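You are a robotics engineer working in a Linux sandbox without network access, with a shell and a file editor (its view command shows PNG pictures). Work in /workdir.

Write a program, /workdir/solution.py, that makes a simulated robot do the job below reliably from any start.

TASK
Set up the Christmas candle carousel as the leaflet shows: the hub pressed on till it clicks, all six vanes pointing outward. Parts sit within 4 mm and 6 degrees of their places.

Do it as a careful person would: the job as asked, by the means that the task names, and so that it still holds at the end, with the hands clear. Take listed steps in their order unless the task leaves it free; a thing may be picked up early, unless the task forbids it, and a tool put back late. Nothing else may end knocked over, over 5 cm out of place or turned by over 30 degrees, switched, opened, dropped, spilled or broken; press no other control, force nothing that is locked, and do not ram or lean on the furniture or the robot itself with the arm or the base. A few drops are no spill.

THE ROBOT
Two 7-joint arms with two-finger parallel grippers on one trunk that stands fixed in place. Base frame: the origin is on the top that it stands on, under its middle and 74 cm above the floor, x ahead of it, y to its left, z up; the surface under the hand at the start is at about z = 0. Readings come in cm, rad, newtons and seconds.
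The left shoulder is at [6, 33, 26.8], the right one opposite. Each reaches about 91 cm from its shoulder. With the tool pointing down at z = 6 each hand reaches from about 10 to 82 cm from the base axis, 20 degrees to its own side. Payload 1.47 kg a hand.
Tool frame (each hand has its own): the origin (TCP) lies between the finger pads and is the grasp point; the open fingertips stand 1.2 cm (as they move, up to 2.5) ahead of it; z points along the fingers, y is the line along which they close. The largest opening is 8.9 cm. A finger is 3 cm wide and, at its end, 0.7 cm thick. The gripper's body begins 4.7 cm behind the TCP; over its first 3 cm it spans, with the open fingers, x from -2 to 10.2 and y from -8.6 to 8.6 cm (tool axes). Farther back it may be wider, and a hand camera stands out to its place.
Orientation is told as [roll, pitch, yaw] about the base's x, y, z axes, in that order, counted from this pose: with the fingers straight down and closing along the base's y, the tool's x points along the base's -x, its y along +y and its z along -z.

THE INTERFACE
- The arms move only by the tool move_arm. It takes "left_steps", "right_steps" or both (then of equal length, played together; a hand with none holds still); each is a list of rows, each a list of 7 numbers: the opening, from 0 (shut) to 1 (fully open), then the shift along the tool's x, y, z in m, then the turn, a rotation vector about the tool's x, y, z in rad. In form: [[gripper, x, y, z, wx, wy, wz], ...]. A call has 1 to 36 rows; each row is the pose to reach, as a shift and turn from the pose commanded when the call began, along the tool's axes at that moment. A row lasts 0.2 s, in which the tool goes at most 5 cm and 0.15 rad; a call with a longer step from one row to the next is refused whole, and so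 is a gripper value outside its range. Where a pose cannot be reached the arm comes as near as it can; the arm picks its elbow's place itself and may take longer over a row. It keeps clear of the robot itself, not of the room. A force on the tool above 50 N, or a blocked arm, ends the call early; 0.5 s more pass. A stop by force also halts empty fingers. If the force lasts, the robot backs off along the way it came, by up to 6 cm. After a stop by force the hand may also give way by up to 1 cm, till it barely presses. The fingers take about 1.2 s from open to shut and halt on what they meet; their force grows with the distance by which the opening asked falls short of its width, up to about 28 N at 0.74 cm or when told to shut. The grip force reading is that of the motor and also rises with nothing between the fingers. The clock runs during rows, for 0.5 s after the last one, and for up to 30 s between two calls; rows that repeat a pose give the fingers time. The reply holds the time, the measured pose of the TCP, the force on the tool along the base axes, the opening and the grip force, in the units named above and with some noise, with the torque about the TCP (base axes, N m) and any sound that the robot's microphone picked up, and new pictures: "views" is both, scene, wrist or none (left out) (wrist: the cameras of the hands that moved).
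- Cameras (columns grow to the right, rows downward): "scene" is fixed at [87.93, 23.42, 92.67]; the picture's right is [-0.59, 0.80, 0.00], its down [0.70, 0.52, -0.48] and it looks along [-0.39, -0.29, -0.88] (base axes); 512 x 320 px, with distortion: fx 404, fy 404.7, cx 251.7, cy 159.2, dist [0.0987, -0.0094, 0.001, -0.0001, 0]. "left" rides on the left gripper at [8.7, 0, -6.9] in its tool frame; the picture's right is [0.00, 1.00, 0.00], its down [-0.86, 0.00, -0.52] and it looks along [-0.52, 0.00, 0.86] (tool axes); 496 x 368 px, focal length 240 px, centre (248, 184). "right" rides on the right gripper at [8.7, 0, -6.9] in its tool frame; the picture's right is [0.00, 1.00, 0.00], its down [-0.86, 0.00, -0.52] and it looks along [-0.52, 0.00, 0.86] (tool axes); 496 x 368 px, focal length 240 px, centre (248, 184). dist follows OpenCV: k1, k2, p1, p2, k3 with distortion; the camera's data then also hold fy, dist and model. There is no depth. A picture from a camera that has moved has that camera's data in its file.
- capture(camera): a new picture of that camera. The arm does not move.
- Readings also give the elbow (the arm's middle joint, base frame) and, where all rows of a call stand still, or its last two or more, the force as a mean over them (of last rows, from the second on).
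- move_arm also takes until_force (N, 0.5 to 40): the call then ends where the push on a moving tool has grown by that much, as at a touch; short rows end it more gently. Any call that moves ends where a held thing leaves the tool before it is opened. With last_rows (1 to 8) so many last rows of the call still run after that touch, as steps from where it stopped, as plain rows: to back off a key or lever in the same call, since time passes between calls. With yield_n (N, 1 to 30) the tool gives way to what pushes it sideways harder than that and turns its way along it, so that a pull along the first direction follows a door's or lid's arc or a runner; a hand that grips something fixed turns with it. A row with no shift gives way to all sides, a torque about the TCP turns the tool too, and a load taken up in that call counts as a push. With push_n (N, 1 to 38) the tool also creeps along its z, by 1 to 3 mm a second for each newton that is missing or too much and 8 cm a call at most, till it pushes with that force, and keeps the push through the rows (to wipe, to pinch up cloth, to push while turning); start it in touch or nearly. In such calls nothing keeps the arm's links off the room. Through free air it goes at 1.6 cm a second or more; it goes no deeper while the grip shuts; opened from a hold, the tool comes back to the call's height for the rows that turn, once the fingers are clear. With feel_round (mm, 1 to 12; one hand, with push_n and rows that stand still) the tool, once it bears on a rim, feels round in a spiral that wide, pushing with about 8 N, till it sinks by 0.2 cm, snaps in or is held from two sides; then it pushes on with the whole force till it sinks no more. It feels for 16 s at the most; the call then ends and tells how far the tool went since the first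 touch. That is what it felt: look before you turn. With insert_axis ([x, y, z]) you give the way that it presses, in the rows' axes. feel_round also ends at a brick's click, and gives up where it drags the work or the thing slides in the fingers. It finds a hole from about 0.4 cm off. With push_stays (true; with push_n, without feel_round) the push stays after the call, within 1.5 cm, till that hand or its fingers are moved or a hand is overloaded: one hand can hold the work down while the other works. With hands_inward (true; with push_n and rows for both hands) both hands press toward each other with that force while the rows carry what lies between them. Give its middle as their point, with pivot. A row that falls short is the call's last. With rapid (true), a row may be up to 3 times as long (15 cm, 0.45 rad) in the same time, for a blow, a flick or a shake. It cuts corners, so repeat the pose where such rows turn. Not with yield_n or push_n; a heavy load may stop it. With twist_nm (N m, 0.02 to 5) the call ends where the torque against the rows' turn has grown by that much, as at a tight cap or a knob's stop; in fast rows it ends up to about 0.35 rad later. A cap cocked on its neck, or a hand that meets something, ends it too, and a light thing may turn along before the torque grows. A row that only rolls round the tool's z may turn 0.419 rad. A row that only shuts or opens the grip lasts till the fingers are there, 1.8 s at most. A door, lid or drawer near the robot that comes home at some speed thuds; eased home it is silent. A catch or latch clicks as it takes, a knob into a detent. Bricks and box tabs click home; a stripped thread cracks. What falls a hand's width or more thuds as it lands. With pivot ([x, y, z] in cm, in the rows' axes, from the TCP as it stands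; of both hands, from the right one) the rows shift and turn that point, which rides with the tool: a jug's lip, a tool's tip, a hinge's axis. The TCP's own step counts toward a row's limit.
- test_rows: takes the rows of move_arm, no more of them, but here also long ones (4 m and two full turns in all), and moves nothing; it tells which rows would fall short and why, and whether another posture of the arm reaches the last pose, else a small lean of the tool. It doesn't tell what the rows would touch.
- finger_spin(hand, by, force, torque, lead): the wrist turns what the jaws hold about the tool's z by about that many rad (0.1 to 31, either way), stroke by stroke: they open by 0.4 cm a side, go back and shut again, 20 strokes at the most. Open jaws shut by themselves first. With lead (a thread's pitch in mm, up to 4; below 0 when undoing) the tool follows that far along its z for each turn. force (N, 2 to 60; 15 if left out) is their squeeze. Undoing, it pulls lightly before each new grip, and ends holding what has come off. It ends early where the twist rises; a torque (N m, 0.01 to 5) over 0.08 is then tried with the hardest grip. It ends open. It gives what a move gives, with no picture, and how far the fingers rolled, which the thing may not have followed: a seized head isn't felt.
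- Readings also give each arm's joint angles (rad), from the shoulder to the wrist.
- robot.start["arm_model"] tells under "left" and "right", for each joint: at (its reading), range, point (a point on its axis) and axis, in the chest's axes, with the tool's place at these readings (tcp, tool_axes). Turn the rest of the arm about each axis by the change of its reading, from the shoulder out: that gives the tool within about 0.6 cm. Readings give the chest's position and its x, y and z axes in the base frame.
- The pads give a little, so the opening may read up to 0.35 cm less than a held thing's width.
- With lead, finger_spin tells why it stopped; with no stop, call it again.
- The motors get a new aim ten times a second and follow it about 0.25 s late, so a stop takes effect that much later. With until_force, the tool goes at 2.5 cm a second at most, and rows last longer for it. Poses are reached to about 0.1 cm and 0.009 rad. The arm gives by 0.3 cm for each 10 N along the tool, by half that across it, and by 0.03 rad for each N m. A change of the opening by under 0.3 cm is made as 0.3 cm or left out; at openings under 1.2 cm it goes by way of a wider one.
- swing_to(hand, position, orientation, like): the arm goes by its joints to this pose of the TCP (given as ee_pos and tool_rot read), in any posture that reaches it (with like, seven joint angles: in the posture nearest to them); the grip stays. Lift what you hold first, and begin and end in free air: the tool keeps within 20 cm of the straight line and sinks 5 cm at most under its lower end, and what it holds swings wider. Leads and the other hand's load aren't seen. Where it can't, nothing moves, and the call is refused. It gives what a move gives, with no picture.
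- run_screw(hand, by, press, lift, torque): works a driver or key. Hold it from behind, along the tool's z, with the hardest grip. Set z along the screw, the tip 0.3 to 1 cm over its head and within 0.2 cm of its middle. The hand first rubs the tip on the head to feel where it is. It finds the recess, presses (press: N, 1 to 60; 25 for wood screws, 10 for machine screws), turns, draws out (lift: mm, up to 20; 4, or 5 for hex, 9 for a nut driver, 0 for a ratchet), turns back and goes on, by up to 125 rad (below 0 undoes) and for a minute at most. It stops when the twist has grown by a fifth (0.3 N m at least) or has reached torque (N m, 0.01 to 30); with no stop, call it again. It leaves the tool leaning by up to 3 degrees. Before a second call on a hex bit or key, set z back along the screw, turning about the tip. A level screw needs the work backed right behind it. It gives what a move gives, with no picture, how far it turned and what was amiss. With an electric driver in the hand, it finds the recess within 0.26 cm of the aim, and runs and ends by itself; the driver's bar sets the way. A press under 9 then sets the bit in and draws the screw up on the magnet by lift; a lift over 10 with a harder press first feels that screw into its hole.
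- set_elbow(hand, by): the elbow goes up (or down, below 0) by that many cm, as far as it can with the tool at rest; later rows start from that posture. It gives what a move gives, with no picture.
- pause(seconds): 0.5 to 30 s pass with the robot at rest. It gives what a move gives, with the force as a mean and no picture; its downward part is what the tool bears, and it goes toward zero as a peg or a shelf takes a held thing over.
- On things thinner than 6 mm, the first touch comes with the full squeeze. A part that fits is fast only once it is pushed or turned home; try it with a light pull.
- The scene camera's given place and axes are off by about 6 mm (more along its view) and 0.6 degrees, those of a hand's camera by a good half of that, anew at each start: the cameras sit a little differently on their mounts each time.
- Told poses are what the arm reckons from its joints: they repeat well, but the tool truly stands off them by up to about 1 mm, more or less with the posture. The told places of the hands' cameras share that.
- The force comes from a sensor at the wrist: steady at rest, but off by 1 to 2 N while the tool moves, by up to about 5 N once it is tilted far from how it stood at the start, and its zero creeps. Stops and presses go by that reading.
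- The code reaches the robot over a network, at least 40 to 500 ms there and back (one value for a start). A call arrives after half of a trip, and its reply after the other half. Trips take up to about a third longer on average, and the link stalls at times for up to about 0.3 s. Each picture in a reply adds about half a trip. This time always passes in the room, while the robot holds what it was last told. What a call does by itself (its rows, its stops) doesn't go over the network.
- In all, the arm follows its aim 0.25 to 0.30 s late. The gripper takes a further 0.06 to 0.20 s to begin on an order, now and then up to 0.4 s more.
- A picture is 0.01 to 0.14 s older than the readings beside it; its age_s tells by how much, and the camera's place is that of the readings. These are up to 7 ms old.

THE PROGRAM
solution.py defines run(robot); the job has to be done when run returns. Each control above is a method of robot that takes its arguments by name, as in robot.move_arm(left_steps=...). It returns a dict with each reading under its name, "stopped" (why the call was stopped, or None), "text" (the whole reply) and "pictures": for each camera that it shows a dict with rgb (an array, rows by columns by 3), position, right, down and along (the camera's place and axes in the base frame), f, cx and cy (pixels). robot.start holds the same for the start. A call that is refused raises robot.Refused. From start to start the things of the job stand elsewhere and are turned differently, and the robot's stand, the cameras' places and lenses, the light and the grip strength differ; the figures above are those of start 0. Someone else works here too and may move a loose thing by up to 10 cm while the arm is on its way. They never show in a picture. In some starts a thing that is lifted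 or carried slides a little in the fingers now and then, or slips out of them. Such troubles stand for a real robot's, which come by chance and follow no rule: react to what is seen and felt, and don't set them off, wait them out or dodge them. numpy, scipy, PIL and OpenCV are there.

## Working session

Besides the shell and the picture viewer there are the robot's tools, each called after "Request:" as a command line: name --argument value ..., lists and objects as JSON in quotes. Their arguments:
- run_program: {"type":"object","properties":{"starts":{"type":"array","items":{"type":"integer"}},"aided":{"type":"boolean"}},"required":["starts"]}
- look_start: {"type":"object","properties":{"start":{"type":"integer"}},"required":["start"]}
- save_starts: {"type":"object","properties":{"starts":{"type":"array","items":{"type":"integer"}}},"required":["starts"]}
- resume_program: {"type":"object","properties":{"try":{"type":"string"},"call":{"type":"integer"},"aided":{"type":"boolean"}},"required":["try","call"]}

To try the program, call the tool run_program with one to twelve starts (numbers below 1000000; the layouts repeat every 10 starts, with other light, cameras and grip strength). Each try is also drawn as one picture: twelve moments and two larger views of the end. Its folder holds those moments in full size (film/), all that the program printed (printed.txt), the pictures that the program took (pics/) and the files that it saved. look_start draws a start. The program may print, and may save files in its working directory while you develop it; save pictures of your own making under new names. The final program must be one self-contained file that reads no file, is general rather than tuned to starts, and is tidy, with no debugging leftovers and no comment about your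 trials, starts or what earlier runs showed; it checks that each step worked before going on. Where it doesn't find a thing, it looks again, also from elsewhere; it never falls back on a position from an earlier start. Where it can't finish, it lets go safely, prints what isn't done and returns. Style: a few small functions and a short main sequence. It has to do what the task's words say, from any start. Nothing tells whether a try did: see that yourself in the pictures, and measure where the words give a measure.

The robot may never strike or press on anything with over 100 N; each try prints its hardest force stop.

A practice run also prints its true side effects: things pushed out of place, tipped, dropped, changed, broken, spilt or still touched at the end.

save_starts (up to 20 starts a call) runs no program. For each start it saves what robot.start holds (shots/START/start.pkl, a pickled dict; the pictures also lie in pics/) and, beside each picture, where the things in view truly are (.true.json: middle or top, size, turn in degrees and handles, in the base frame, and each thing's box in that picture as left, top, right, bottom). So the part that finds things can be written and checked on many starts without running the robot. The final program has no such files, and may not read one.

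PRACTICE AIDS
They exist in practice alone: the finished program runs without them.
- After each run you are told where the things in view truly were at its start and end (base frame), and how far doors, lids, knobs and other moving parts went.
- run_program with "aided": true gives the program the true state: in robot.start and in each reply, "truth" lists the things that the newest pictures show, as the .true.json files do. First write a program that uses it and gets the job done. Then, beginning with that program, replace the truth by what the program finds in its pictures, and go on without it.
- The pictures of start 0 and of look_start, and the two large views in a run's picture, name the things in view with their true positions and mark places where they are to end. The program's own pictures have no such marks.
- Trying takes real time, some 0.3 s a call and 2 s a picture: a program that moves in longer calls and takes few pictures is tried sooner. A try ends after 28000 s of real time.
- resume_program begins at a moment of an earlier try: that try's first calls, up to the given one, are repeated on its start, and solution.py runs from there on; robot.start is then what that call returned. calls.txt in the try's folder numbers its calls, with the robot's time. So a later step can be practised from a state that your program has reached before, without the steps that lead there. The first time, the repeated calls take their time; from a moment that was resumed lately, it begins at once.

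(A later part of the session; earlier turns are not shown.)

View /workdir/v/a.png

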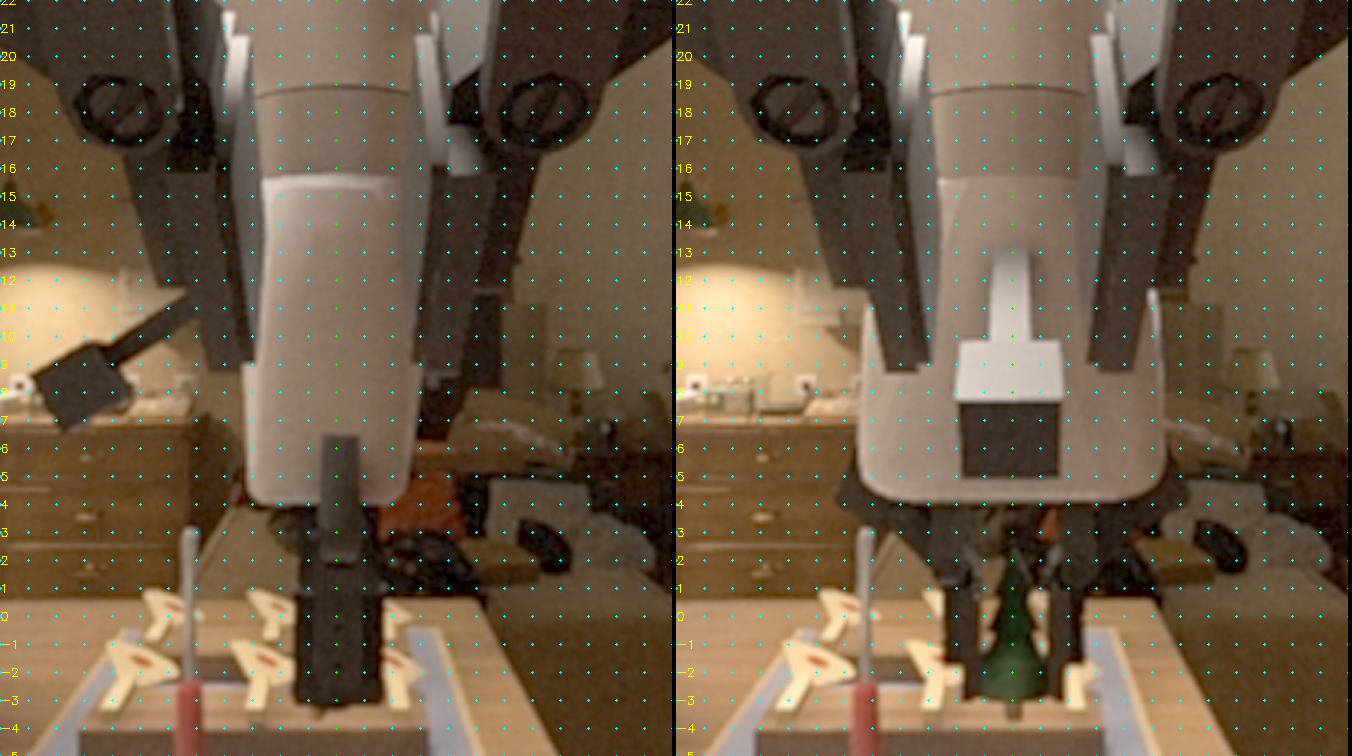

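```bash
cd /workdir && ls && cat build.sh && cat src/a_geom.py src/b_parts.py
```

```text
__pycache__
build.sh
dev.py
devhook.py
explib.py
extra.py
fake.py
m1.py
m2.py
m3.py
m4.py
m5.py
mkresume.py
pics
resume.py
runs
shots
solution.py
src
start0
t_find.py
tools.py
v
#!/bin/bash
cd /workdir; cat src/*.py > solution.py; for f in "$@"; do cat $f >> solution.py; done; python3 -m py_compile solution.py && wc -l solution.py
"""Assembles the candle carousel in the leaflet's order.

Lengths are in cm. A pose is a 4 x 4 matrix. Parts are found by colour, measured by fitting
their outlines to the hand cameras' pictures, and seated by touch.
"""
import cv2
import numpy as np
from scipy.spatial import ConvexHull
from scipy.spatial.transform import Rotation

rad = np.radians
TURN = 2 * np.pi


# ---------------------------------------------------------------- poses

def pose(at=(0, 0, 0), turn=(0, 0, 0)):
    """Pose from a position and a rotation vector."""
    matrix = np.eye(4)
    matrix[:3, :3] = Rotation.from_rotvec(turn).as_matrix()
    matrix[:3, 3] = at
    return matrix


def upright(at, yaw=0.0):
    return pose(at, (0, 0, yaw))


def shift(x=0.0, y=0.0, z=0.0):
    return pose((x, y, z))


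def tool_pose(at, yaw, pitch=0.0, roll=0.0):
    """Pose of a tool, from the angles that the robot reports."""
    return pose(at, Rotation.from_euler("xyz", [roll, pitch, yaw]).as_rotvec()) @ np.diag([-1.0, 1, -1, 1])


def inv(matrix):
    return np.linalg.inv(matrix)


def apply(matrix, points):
    return np.asarray(points, float) @ matrix[:3, :3].T + matrix[:3, 3]


def turn_of(matrix):
    return Rotation.from_matrix(matrix[:3, :3]).as_rotvec()


def yaw_of(matrix):
    return np.arctan2(matrix[1, 0], matrix[0, 0])


def lean_of(matrix):
    return np.arccos(np.clip(matrix[2, 2], -1, 1))


def wrap(angle, period=TURN):
    return (angle + period / 2) % period - period / 2


def ring(radius, z, x=0.0, y=0.0, count=32):
    angle = np.arange(count) * TURN / count
    return np.column_stack([x + radius * np.cos(angle), y + radius * np.sin(angle), np.full(count, float(z))])


def lathe(*profile, x=0.0, y=0.0):
    """Corners of a round convex solid, from (radius, height) pairs."""
    return np.vstack([ring(radius, z, x, y, 48 if radius > 3 else 20) for radius, z in profile])


def oblong(xs, ys, z):
    return np.array([(xs[0], ys[0], z), (xs[1], ys[0], z), (xs[1], ys[1], z), (xs[0], ys[1], z)], float)


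def block(xs, ys, zs):
    return np.vstack([oblong(xs, ys, z) for z in zs])


# ---------------------------------------------------------------- the parts

# Lower and upper bounds of log(red / green) and log(green / blue).
COLOURS = {"wood": ((0.18, 0.40), (0.50, 0.80)), "mat": ((-0.20, -0.30), (0.12, 0.08)),
           "red": ((0.52, -0.20), (2.50, 0.90)), "green": ((-2.00, 0.20), (-0.05, 2.00)),
           "ivory": ((0.08, 0.14), (0.32, 0.38))}


class Solid:
    """A convex body that shows an outline and hides what lies behind it."""

    def __init__(self, corners):
        self.corners = corners
        self.planes = np.unique(ConvexHull(corners).equations.round(5), axis=0)

    def hides(self, eye, points, margin=-0.04):
        height = self.planes[:, :3] @ eye + self.planes[:, 3] - margin
        slope = (points - eye) @ self.planes[:, :3].T
        crossing = -height / np.where(np.abs(slope) < 1e-9, 1e-9, slope)
        enter = np.where(slope < 0, crossing, 0).max(axis=1)
        leave = np.where(slope >= 0, crossing, 1).min(axis=1)
        return enter < np.minimum(leave, 1)


class Shape:
    """A kind of part, with its origin at its foot.

    marks: rims and holes on its faces. probes: (colour, least share, points) by which it is searched for.
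    period: the turn after which it looks the same, 0 if it is round. rest: height of its foot in the kit.
    grip, width, lean: where the TCP goes, the width there, and the tool's pitch.
    depth: how far it goes into or over its seat.
    """

    def __init__(self, name, solids, marks, probes, period, rest, spacing, step=0.3,
                 grip=None, width=0.0, lean=0.0, depth=0.0):
        self.name, self.solids, self.marks = name, [Solid(corners) for corners in solids], marks
        self.probes, self.period, self.rest, self.spacing, self.step = probes, period, rest, spacing, step
        self.grip, self.width, self.lean, self.depth = grip, width, lean, depth
        self.points = surface_points(self.solids)
        self.height = self.points[:, 2].max()

    def flat(self, slide, turn):
        """Spreads for a part that stands level."""
        return slide, slide, 0, 0, 0, turn if self.period else 0

    def free(self, slide, rise, tilt, turn):
        return slide, slide, rise, tilt, tilt, turn if self.period else 0


def surface_points(solids):
    """Corners, with points between them on the solids that have few."""
    clouds = [solid.corners for solid in solids]
    between = [(part * cloud[:, None] + (1 - part) * cloud).reshape(-1, 3)
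               for cloud in clouds if len(cloud) <= 16 for part in (0.1, 0.2, 0.3, 0.4, 0.5)]
    return np.unique(np.vstack(clouds + between).round(1), axis=0)


def on_axis(*heights):
    return [(0, 0, z) for z in heights]


SOCKETS = [(0, -7.5), (0, 7.5)]
CUPS = [(x, y) for x in (6.5, -6.5) for y in (-6.5, 6.5)]
BASE = Shape(
    "base",
    [lathe((11.53, 0.2), (11.53, 1.7), (11.25, 2.1)), lathe((1.38, 2.1), (1.38, 4.3))]
    + [lathe((1.38, 2.1), (1.38, 3.47), x=x, y=y) for x, y in SOCKETS]
    + [lathe((r, low), (r, high), x=x, y=y) for x, y in CUPS for r, low, high in ((1.59, 2.1, 2.3), (0.95, 2.3, 3.66))],
    [ring(1.38, 4.3), ring(0.38, 4.3, count=12)] + [ring(r, 3.47, x, y, 16) for x, y in SOCKETS for r in (1.38, 0.53)],
    [("red", 0.3, [(dx, y, 3.4) for _, y in SOCKETS for dx in (-1, 1)]),
     ("wood", 0.6, ring(10, 2.1, count=6)), ("mat", 0.4, ring(13, 0, count=12))],
    period=np.pi, rest=1.0, spacing=10, step=0.6)

TREE_HOLES = [(3.56, 0), (-3.56, 0)]
TURNTABLE = Shape(
    "turntable",
    [lathe((5.2, 2.22), (5.2, 3.15)), lathe((0.65, 3.15), (0.65, 9.95), (0.4, 10.3)),
     lathe((0.3, 10.3), (0.3, 17.2), (0.2, 17.4)), lathe((0.2, 0), (0.3, 0.2), (0.3, 2.22))],
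    [ring(5.2, 3.15, count=48)] + [ring(0.36, 3.15, x, y, 12) for x, y in TREE_HOLES],
    [("red", 0.5, on_axis(6, 8.5)), ("ivory", 0.5, ring(4.4, 3.15, count=8))],
    period=np.pi, rest=1.3, spacing=6, grip=(0, 0, 15.0), width=0.6, depth=2.2)

TREE = Shape(
    "tree",
    [lathe((1.19, 0.82), (1.19, 2.0)), lathe((1.22, 2.0), (0.77, 3.05)), lathe((1.03, 3.05), (0.52, 4.2)),
     lathe((0.77, 4.2), (0.05, 5.82)), lathe((0.25, 0), (0.32, 0.15), (0.32, 0.82))], [],
    [("green", 0.7, on_axis(1.5, 2.5, 3.5, 4.5))],
    period=0, rest=1.4, spacing=2.4, grip=(0, 0, 3.85), width=2.4, lean=rad(-12), depth=0.82)

PILLAR = Shape(
    "pillar",
    [lathe((0.4, 0), (0.5, 0.2), (0.5, 1.3)), lathe((0.89, 1.3), (0.89, 2.3)), lathe((0.87, 3.2), (0.87, 11)),
     lathe((0.89, 12.2), (0.89, 13.1)), lathe((0.5, 13.1), (0.5, 14.25), (0.35, 14.5))], [ring(0.89, 13.1, count=16)],
    [("wood", 0.75, on_axis(3, 6, 9, 11, 13))],
    period=0, rest=1.4, spacing=3, grip=(0, 0, 12.3), width=1.8, depth=1.3)

BEAM = Shape(
    "beam", [block((-9.5, 9.5), (-1.4, 1.4), (0, 1.4))],
    [oblong((-9.5, 9.5), (-1.4, 1.4), 1.4)] + [ring(r, 1.4, x, 0, 12) for r, x in ((0.52, -7.5), (0.35, 0), (0.52, 7.5))],
    [("red", 0.6, [(-8.6, 0, 1.4), (8.6, 0, 1.4)]), ("red", 0.6, [(x, 0, 1.4) for x in (-5.5, -2, 2, 5.5)])],
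    period=np.pi, rest=1.0, spacing=4, step=0.5, grip=(0, 0, 2.8), width=2.8, depth=4.2)

CANDLE = Shape(
    "candle", [lathe((0.6, 0), (0.69, 0.15), (0.69, 6.48), (0.2, 7.22))], [],
    [("ivory", 0.6, on_axis(3, 4.2, 5.4, 6.5))],
    period=0, rest=1.0, spacing=2, grip=(0, 0, 6.2), width=1.4, depth=1.5)

VANE_HOLES = [upright((0, 0, 0), k * TURN / 6) @ shift(2.6) for k in range(6)]
HUB = Shape(
    "hub", [lathe((3.75, 0), (3.75, 2)), lathe((0.73, 2), (0.73, 3.17), (0.33, 3.78))],
    [ring(3.75, 2, count=48)] + [apply(hole, oblong((-0.365, 0.365), (-0.365, 0.365), 2)) for hole in VANE_HOLES],
    [("green", 0.6, ring(3.3, 2, count=6))],
    period=TURN / 6, rest=1.0, spacing=5, step=0.4, grip=(0, 0, 2.6), width=7.5, depth=1.5)

BLADE = pose((0, 0, 1.87), (-0.42, 0, 0))
BLADE_EDGE = [(4.82, 0.87), (9.12, 3.3), (10.35, 2.14), (10.85, 0.2)]
VANE = Shape(
    "vane",
    [block((-0.34, 0.34), (-0.34, 0.34), (0, 1.32)), block((-0.57, 5.12), (-0.58, 0.58), (1.32, 2.48)),
     apply(BLADE, [(x, side * y, z) for x, y in BLADE_EDGE for side in (-1, 1) for z in (-0.12, 0.15)])],
    [oblong((-0.57, 5.12), (-0.58, 0.58), 2.48), apply(BLADE, ring(1.03, 0.15, 8.58, 0, 20))],
    [("red", 0.5, apply(BLADE, [(8.58, 0, 0.15)])),
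     ("wood", 0.8, np.vstack([apply(BLADE, ring(1.7, 0.15, 8.5, 0, 6)), [(x, 0, 2.48) for x in (0, 2, 4, 5.5)]]))],
    period=TURN, rest=2.3, spacing=5, step=0.4, grip=(1.5, 0, 4.1), width=1.2, depth=1.32)
```

```bash
cd /workdir && cat src/c_fit.py src/d_arm.py
```

```text
# ---------------------------------------------------------------- measuring

def finger_solids(gap):
    tip = 2.5 - 1.3 * (gap / 8.9) ** 3
    return [Solid(block((-1.6, 1.6), sorted((side * inner, side * outer)), zs))
            for side in (-1, 1)
            for inner, outer, zs in ((gap / 2, gap / 2 + 0.9, (-4, tip)), (gap / 2, gap / 2 + 2.6, (-6, tip - 3)))]


class View:
    """One picture. `mount` corrects the camera's told pose and is shared by all views of a hand."""

    def __init__(self, picture, mount, tool=None, gap=8.9):
        self.picture, self.mount, self.tool = picture, mount, tool
        self.fingers = [] if tool is None else finger_solids(gap)
        axes = np.column_stack([picture[name] for name in ("right", "down", "along")])
        self.told = pose(picture["position"], Rotation.from_matrix(axes).as_rotvec())
        self.rgb = cv2.GaussianBlur(np.asarray(picture["rgb"], np.float32), (0, 0), 0.7)
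        self.slopes = [cv2.Sobel(self.rgb, -1, dx, 1 - dx, scale=0.125) for dx in (1, 0)]
        self.hue = -np.diff(np.log(self.rgb + 3), axis=2)
        self.clear = np.pad(np.ones(np.array(self.rgb.shape[:2]) - 4, np.float32), 2)
        for finger in self.fingers:
            cv2.fillConvexPoly(self.clear, cv2.convexHull(self.project(apply(tool, finger.corners)).astype(np.int32)), 0)

    def camera(self):
        return self.told @ pose(self.mount[:3], self.mount[3:])

    def project(self, points):
        local = apply(inv(self.camera()), points)
        flat = local[..., :2] / np.maximum(local[..., 2:], 0.5)
        lens = self.picture
        if "dist" in lens:
            square = np.minimum((flat ** 2).sum(axis=-1, keepdims=True), 2)
            flat = flat * (1 + lens["dist"][0] * square + lens["dist"][1] * square ** 2)
        return flat * (lens["f"], lens.get("fy", lens["f"])) + (lens["cx"] - 0.5, lens["cy"] - 0.5)

    def shows(self, points):
        """Which points lie inside the picture and are not behind the fingers."""
        pixels = self.project(points)
        seen = ((pixels > 4) & (pixels < np.array(self.rgb.shape[1::-1]) - 5)).all(axis=1)
        for finger in self.fingers:
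            into = inv(self.tool)
            seen &= ~finger.hides(apply(into, self.camera()[:3, 3]), apply(into, points), 0.05)
        return seen

    def likeness(self, pixels, colour):
        """From 0 to 1: how well these pixels have the colour."""
        hue, (low, high) = sample(self.hue, pixels), np.array(COLOURS[colour])
        return np.clip(1 - np.maximum(low - hue, hue - high).max(axis=-1) / 0.08, 0, 1)

    def edge_strength(self, pixels, normals):
        """Colour step across the normals at these pixels."""
        dx, dy = (sample(image, pixels) for image in self.slopes)
        nx, ny = normals[..., :1], normals[..., 1:]
        across, along = np.linalg.norm(dx * nx + dy * ny, axis=-1), np.linalg.norm(dx * ny - dy * nx, axis=-1)
        return np.maximum(across - 0.5 * along, 0)

    def edge_weight(self, pixels, strength):
        """From 0 to 1: how far a step of this strength stands out of the grain."""
        grain = 2.0 + 0.04 * sample(self.rgb, pixels).mean(axis=-1)
        return strength ** 2 / (strength ** 2 + grain ** 2)


def sample(image, pixels):
    flat = pixels.reshape(-1, 1, 2).astype(np.float32)
    values = [cv2.remap(image, flat[i:i + 30000], None, cv2.INTER_LINEAR, borderMode=cv2.BORDER_REPLICATE)
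              for i in range(0, len(flat), 30000)]
    return np.concatenate(values).reshape(pixels.shape[:-1] + image.shape[2:])


def outline(view, shape, where, others=()):
    """Visible points on the shape's edges (in its own frame) and their normals in the picture."""
    loops = [solid.corners[cv2.convexHull(view.project(apply(where, solid.corners)).astype(np.float32),
                                          returnPoints=False)[:, 0]] for solid in shape.solids] + shape.marks
    starts, ends = np.vstack(loops), np.vstack([np.roll(loop, -1, axis=0) for loop in loops])
    run = view.project(apply(where, ends)) - view.project(apply(where, starts))
    length = np.linalg.norm(run, axis=1) + 1e-6
    count = np.clip(np.round(length / 2.5), 1, 60).astype(int)
    edge = np.repeat(np.arange(len(count)), count)
    part = np.concatenate([(np.arange(n) + 0.5) / n for n in count])[:, None]
    points = starts[edge] + part * (ends - starts)[edge]
    normals = (run[:, ::-1] * (1, -1) / length[:, None])[edge]
    seen = view.shows(apply(where, points)) & (length[edge] > 0.5)
    for other, other_at in [(shape, where), *others]:
        eye, local = apply(inv(other_at), view.camera()[:3, 3]), apply(inv(other_at) @ where, points)
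        for solid in other.solids:
            seen &= ~solid.hides(eye, local, -0.04 if other is shape else 0.1)
    return points[seen], normals[seen]


def nearest_edges(view, pixels, normals, reach):
    """For each outline point the best edge along its normal: its offset in pixels and a weight."""
    steps = np.arange(-reach - 0.5, reach + 0.6, 0.5)
    strength = view.edge_strength(pixels[:, None] + steps[:, None] * normals[:, None], normals[:, None])
    middle = strength[:, 1:-1]
    peaks = (middle >= strength[:, :-2]) & (middle > strength[:, 2:])
    best = 1 + np.argmax(peaks * np.sqrt(middle) * np.exp(-(steps[1:-1] / reach) ** 2), axis=1)
    before, at, after = (strength[np.arange(len(best)), best + k] for k in (-1, 0, 1))
    offset = steps[best] + np.clip(0.25 * (before - after) / np.minimum(before - 2 * at + after, -1e-6), -0.5, 0.5)
    return offset, peaks.any(axis=1) * view.edge_weight(pixels, at)


def adjust(sights, values, spreads, reaches=(5, 4, 3, 2, 2, 1.5)):
    """Fits `values` so that outlines lie on edges; `spreads` says how far each is trusted to be off.

    sights(values) lists (view, shape, pose, others). Returns the values and the share of edges found.
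    """
    values, spreads = np.array(values, float), np.array(spreads, float)
    first, free, share = values.copy(), np.flatnonzero(spreads), 0.0
    for reach in reaches:
        edges = [outline(*sight) for sight in sights(values)]

        def across(trial):
            return np.concatenate([(view.project(apply(where, points)) * normals).sum(axis=1)
                                   for (view, _, where, _), (points, normals) in zip(sights(trial), edges)])

        found = [nearest_edges(view, view.project(apply(where, points)), normals, reach)
                 for (view, _, where, _), (points, normals) in zip(sights(values), edges) if len(points)]
        if sum(len(offset) for offset, _ in found) < 12:
            return first, 0.0
        offset, weight = (np.concatenate(column) for column in zip(*found))
        slope = np.column_stack([(across(values + 1e-3 * spreads * (np.arange(len(values)) == i)) - across(values))
                                 / 1e-3 for i in free])
        moved, step, miss = (values - first)[free] / spreads[free], np.zeros(len(free)), offset
        for _ in range(4):
            trust = 0.3 * weight / (1 + (miss / (0.3 * reach)) ** 2)
            step = np.linalg.solve(slope.T * trust @ slope + np.eye(len(free)), slope.T * trust @ offset - moved)
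            miss = offset - slope @ step
        values[free] += step * spreads[free]
        share = np.mean(weight * (np.abs(miss) < 0.9))
    sights(values)
    return values, share


def refine(shape, views, where, spreads, others=(), about=None, **options):
    """Improves a pose. `spreads` are three shifts and three turns in the frame `about` (default: its own)."""
    about = where if about is None else about
    rest = inv(about) @ where

    def moved(values):
        return about @ pose(values[:3], values[3:]) @ rest

    values, share = adjust(lambda values: [(view, shape, moved(values), others) for view in views],
                           np.zeros(6), spreads, **options)
    return moved(values), share


# ---------------------------------------------------------------- finding

def placed_points(spots, points):
    """Points of a shape for each of the spots (x, y, z, yaw)."""
    cos, sin = np.cos(spots[:, 3:]), np.sin(spots[:, 3:])
    x, y, z = np.transpose(points)
    return spots[:, None, :3] + np.stack([cos * x - sin * y, sin * x + cos * y, z + 0 * cos], axis=-1)


def colour_scores(views, spots, colour, points):
    total, seen = 0, 0
    for view in views:
        pixels = view.project(placed_points(spots, points))
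        clear = sample(view.clear, pixels)
        total, seen = total + (clear * view.likeness(pixels, colour)).sum(axis=1), seen + clear.sum(axis=1)
    return total / np.maximum(seen, len(points))


def edge_scores(views, spots, shape):
    """How well the outline meets edges at each spot; spots that lie close together share one outline."""
    total, seen = np.zeros(len(spots)), np.zeros(len(spots))
    tiles = np.unique(np.round(spots / (6, 6, 1, 0.4)), axis=0, return_inverse=True)[1].ravel()
    for members in (np.flatnonzero(tiles == tile) for tile in range(tiles.max() + 1)):
        middle = spots[members].mean(axis=0)
        for view in views:
            points, normals = outline(view, shape, upright(middle[:3], middle[3]))
            if len(points) > 8:
                every = 1 + len(points) // 60
                pixels = view.project(placed_points(spots[members], points[::every]))
                total[members] += every * view.edge_weight(pixels, view.edge_strength(pixels, normals[::every])).sum(axis=1)
                seen[members] += len(points)
    return total / np.maximum(seen, 40)


def search(shape, views, around, reach, count=1):
    """Poses of up to `count` parts of this shape that stand within `reach` (x, y) of a point, best first."""
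    step = shape.step
    yaws = np.arange(0, shape.period - 0.01, rad(6)) if shape.period else [0.0]
    spots = np.stack(np.meshgrid(*(around[i] + np.arange(-reach[i], reach[i], step) for i in (0, 1)),
                                 [shape.rest], yaws), axis=-1).reshape(-1, 4)
    scores = np.ones(len(spots))
    for colour, least, points in shape.probes:
        score = colour_scores(views, spots, colour, points)
        spots, scores = spots[score > least], (scores * score)[score > least]
        if not len(spots):
            return []
    scores = scores ** 0.3 * edge_scores(views, spots, shape)
    found = []
    for _ in range(count + 2):
        if len(spots):
            best = spots[np.argmax(scores)]
            where, share = refine(shape, views, upright(best[:3], best[3]), shape.flat(0.4, 0.08))
            found += [(share, where)] if share > 0.4 else []
            apart = np.linalg.norm(spots[:, :2] - best[:2], axis=1) > shape.spacing
            spots, scores = spots[apart], scores[apart]
    return [where for _, where in sorted(found, key=lambda item: -item[0])[:count]]


# ---------------------------------------------------------------- moving

class Trouble(Exception):
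    """A step did not go as planned."""


class Part:
    def __init__(self, shape, where):
        self.shape, self.pose, self.seated = shape, where, False

    def grasp(self, where=None):
        """The tool's pose for taking the part."""
        return (self.pose if where is None else where) @ tool_pose(self.shape.grip, 0, self.shape.lean)


def raised(where, height):
    return shift(z=height) @ where


def heading(tool):
    return np.arctan2(-tool[0, 1], tool[1, 1])


def blend(start, end, part, swing=0.0):
    """The pose `part` of the way from start to end, going `swing` round the vertical on the way."""
    rest = turn_of(inv(upright((0, 0, 0), swing) @ start) @ end)
    between = upright((0, 0, 0), swing * part) @ start @ pose(turn=rest * part)
    between[:3, 3] = (1 - part) * start[:3, 3] + part * end[:3, 3]
    return between


def line(start, end, step):
    count = int(np.ceil(max(np.linalg.norm(end[:3, 3] - start[:3, 3]) / step,
                            np.linalg.norm(turn_of(inv(start) @ end)) / 0.13, 1)))
    return [blend(start, end, k / count) for k in range(1, count + 1)]


def gripper_points(gap):
    """The lowest points of the fingers, their links, the body and the camera, in the tool's frame."""
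    half = gap / 2
    fingers = [(x, side * y, z) for x in (-1.6, 0, 1.6) for side in (-1, 1)
               for y, z in ((half, 2.5), (half + 0.8, 2.5), (half + 2.2, -0.3), (half + 4.2, -2.5))]
    body = [(x, y, -4.7) for x in np.arange(-2, 10.3, 1.52) for y in (-2.4, -0.8, 0.8, 2.4)]
    return np.vstack([fingers, body, ring(3.8, -11, count=12)])


class Skyline:
    """Map of the heights of parts, each widened by a margin."""

    CORNER, CELL = np.array([0.0, -90.0]), 0.25

    def __init__(self, parts, margin, floor):
        heights = np.full((720, 400), floor, np.float32)
        bodies = [apply(part.pose, solid.corners) for part in parts for solid in part.shape.solids]
        for body in sorted(bodies, key=lambda corners: corners[:, 2].max()):
            cv2.fillConvexPoly(heights, cv2.convexHull(self.cells(body)), max(floor, float(body[:, 2].max())))
        size = 2 * round(margin / self.CELL) + 1
        self.heights = cv2.dilate(heights, cv2.getStructuringElement(cv2.MORPH_ELLIPSE, (size, size)))

    def cells(self, points):
        return np.round((points[:, :2] - self.CORNER) / self.CELL).astype(np.int32)

    def clearance(self, points):
        column, row = np.clip(self.cells(points), 0, (399, 719)).T
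        return (points[:, 2] - self.heights[row, column]).min()


class Arm:
    def __init__(self, robot, side):
        self.robot, self.side, self.sign = robot, side, 1 if side == "left" else -1
        self.shoulder = np.add(robot.start["chest position"], robot.start["arm_model"][side]["point"][0])
        self.mount, self.opening = np.zeros(6), 1.0
        self.load, self.hold = None, None  # the part in the fingers and its pose in the tool's frame
        self.read(robot.start)

    def read(self, reply):
        roll, pitch, yaw = reply[self.side + "_tool_rot"]
        self.pose = tool_pose(reply[self.side + "_ee_pos"], yaw, pitch, roll)
        self.gap, self.force = reply[self.side + "_finger_gap"], np.array(reply[self.side + "_contact_force"])
        self.wrist_angle, self.reply = reply[self.side + "_joint angles"][6], reply
        if self.load:
            self.load.pose = self.pose @ self.hold

    def look(self):
        return View(self.robot.capture(camera=self.side)["pictures"][self.side], self.mount, self.pose, self.gap)

    def follow(self, poses, **options):
        """Goes through the poses, one for each row. Returns whether a touch that was asked for ended it."""
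        while poses:
            steps = [inv(self.pose) @ where for where in poses[:min(35, 22 if self.turns_far(poses) else 35)]]
            poses = poses[len(steps):]
            rows = [[float(v) for v in (self.opening, *step[:3, 3] / 100, *turn_of(step))] for step in steps]
            try:
                self.read(self.robot.move_arm(**{self.side + "_steps": rows + rows[-1:]}, **options))
            except self.robot.Refused as refusal:
                raise Trouble(f"a move was refused: {refusal}")
            stopped = self.reply["stopped"]
            if stopped and "as much as was asked" not in stopped and "feel_round" not in options:
                raise Trouble(stopped)
            if stopped:
                return True
        return False

    def turns_far(self, poses):
        return max(np.linalg.norm(turn_of(inv(self.pose) @ where)) for where in poses[:35]) > 2.9

    def go(self, target, step=3.0, **options):
        return self.follow(line(self.pose, target, step), **options)

    def settle(self, target, step=1.5):
        """Goes to a pose in free air and takes up what error is left, at the foot of the load."""
        point = self.hold[:3, 3] if self.load else (0, 0, 2)
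        for _ in range(4):
            self.go(target, step)
            error = np.linalg.norm((apply(self.pose, point) - apply(target, point))[:2])
            if error < 0.025:
                break
        if error > 0.3:
            raise Trouble(f"the {self.side} arm does not reach")

    def set_gap(self, gap):
        self.opening = min(gap / 8.9, 1.0)
        self.follow([self.pose])

    def bearing(self, tool):
        return np.arctan2(tool[1, 3] - self.shoulder[1], tool[0, 3] - self.shoulder[0])

    def twist(self, tool):
        """Roughly the last joint's angle at a pose."""
        return abs(wrap(heading(tool) - np.pi - self.bearing(tool)))

    def stretch(self, tool):
        return np.linalg.norm(apply(tool, (0, 0, -24.7)) - self.shoulder)

    def swing_towards(self, target):
        """The turn round the vertical that keeps the last joint within its range."""
        swings = wrap(heading(target) - heading(self.pose)) + np.array([-TURN, 0, TURN])
        ends = self.wrist_angle + self.sign * (swings - self.bearing(target) + self.bearing(self.pose))
        return swings[np.argmin(np.abs(ends))]

    def travel(self, target, parts):
        """Goes up, over whatever stands in the way, and down to the target."""
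        skyline = Skyline([part for part in parts if part is not self.load], margin=2.0, floor=5.0)
        body = gripper_points(max(self.gap, 8.9 * self.opening))
        if self.load:
            body = np.vstack([body, apply(self.hold, self.load.shape.points)])
        swing = self.swing_towards(target)
        count = int(max(np.linalg.norm((target - self.pose)[:2, 3]) / 1.0, abs(swing) / 0.06,
                        np.linalg.norm(turn_of(inv(self.pose) @ target)) / 0.06)) + 1
        way = [blend(self.pose, target, k / count, swing) for k in range(count + 1)]
        level = np.array([where[2, 3] for where in way])
        need = level + [max(0, 1.5 - skyline.clearance(apply(where, body))) for where in way]
        need = (need - 0.8 * np.abs(np.subtract.outer(range(count + 1), range(count + 1)))).max(axis=1)
        need = np.minimum(np.maximum.accumulate(need), np.maximum.accumulate(need[::-1])[::-1])
        way = [raised(where, lift) for where, lift in zip(way, need - level)]
        way = [self.pose] + way[:-1:2] + [way[-1], target]
        self.follow([where for start, end in zip(way, way[1:]) for where in line(start, end, 3.2)])
        if np.linalg.norm((self.pose - target)[:3, 3]) > 1.0:
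            raise Trouble(f"the {self.side} arm does not reach")
```

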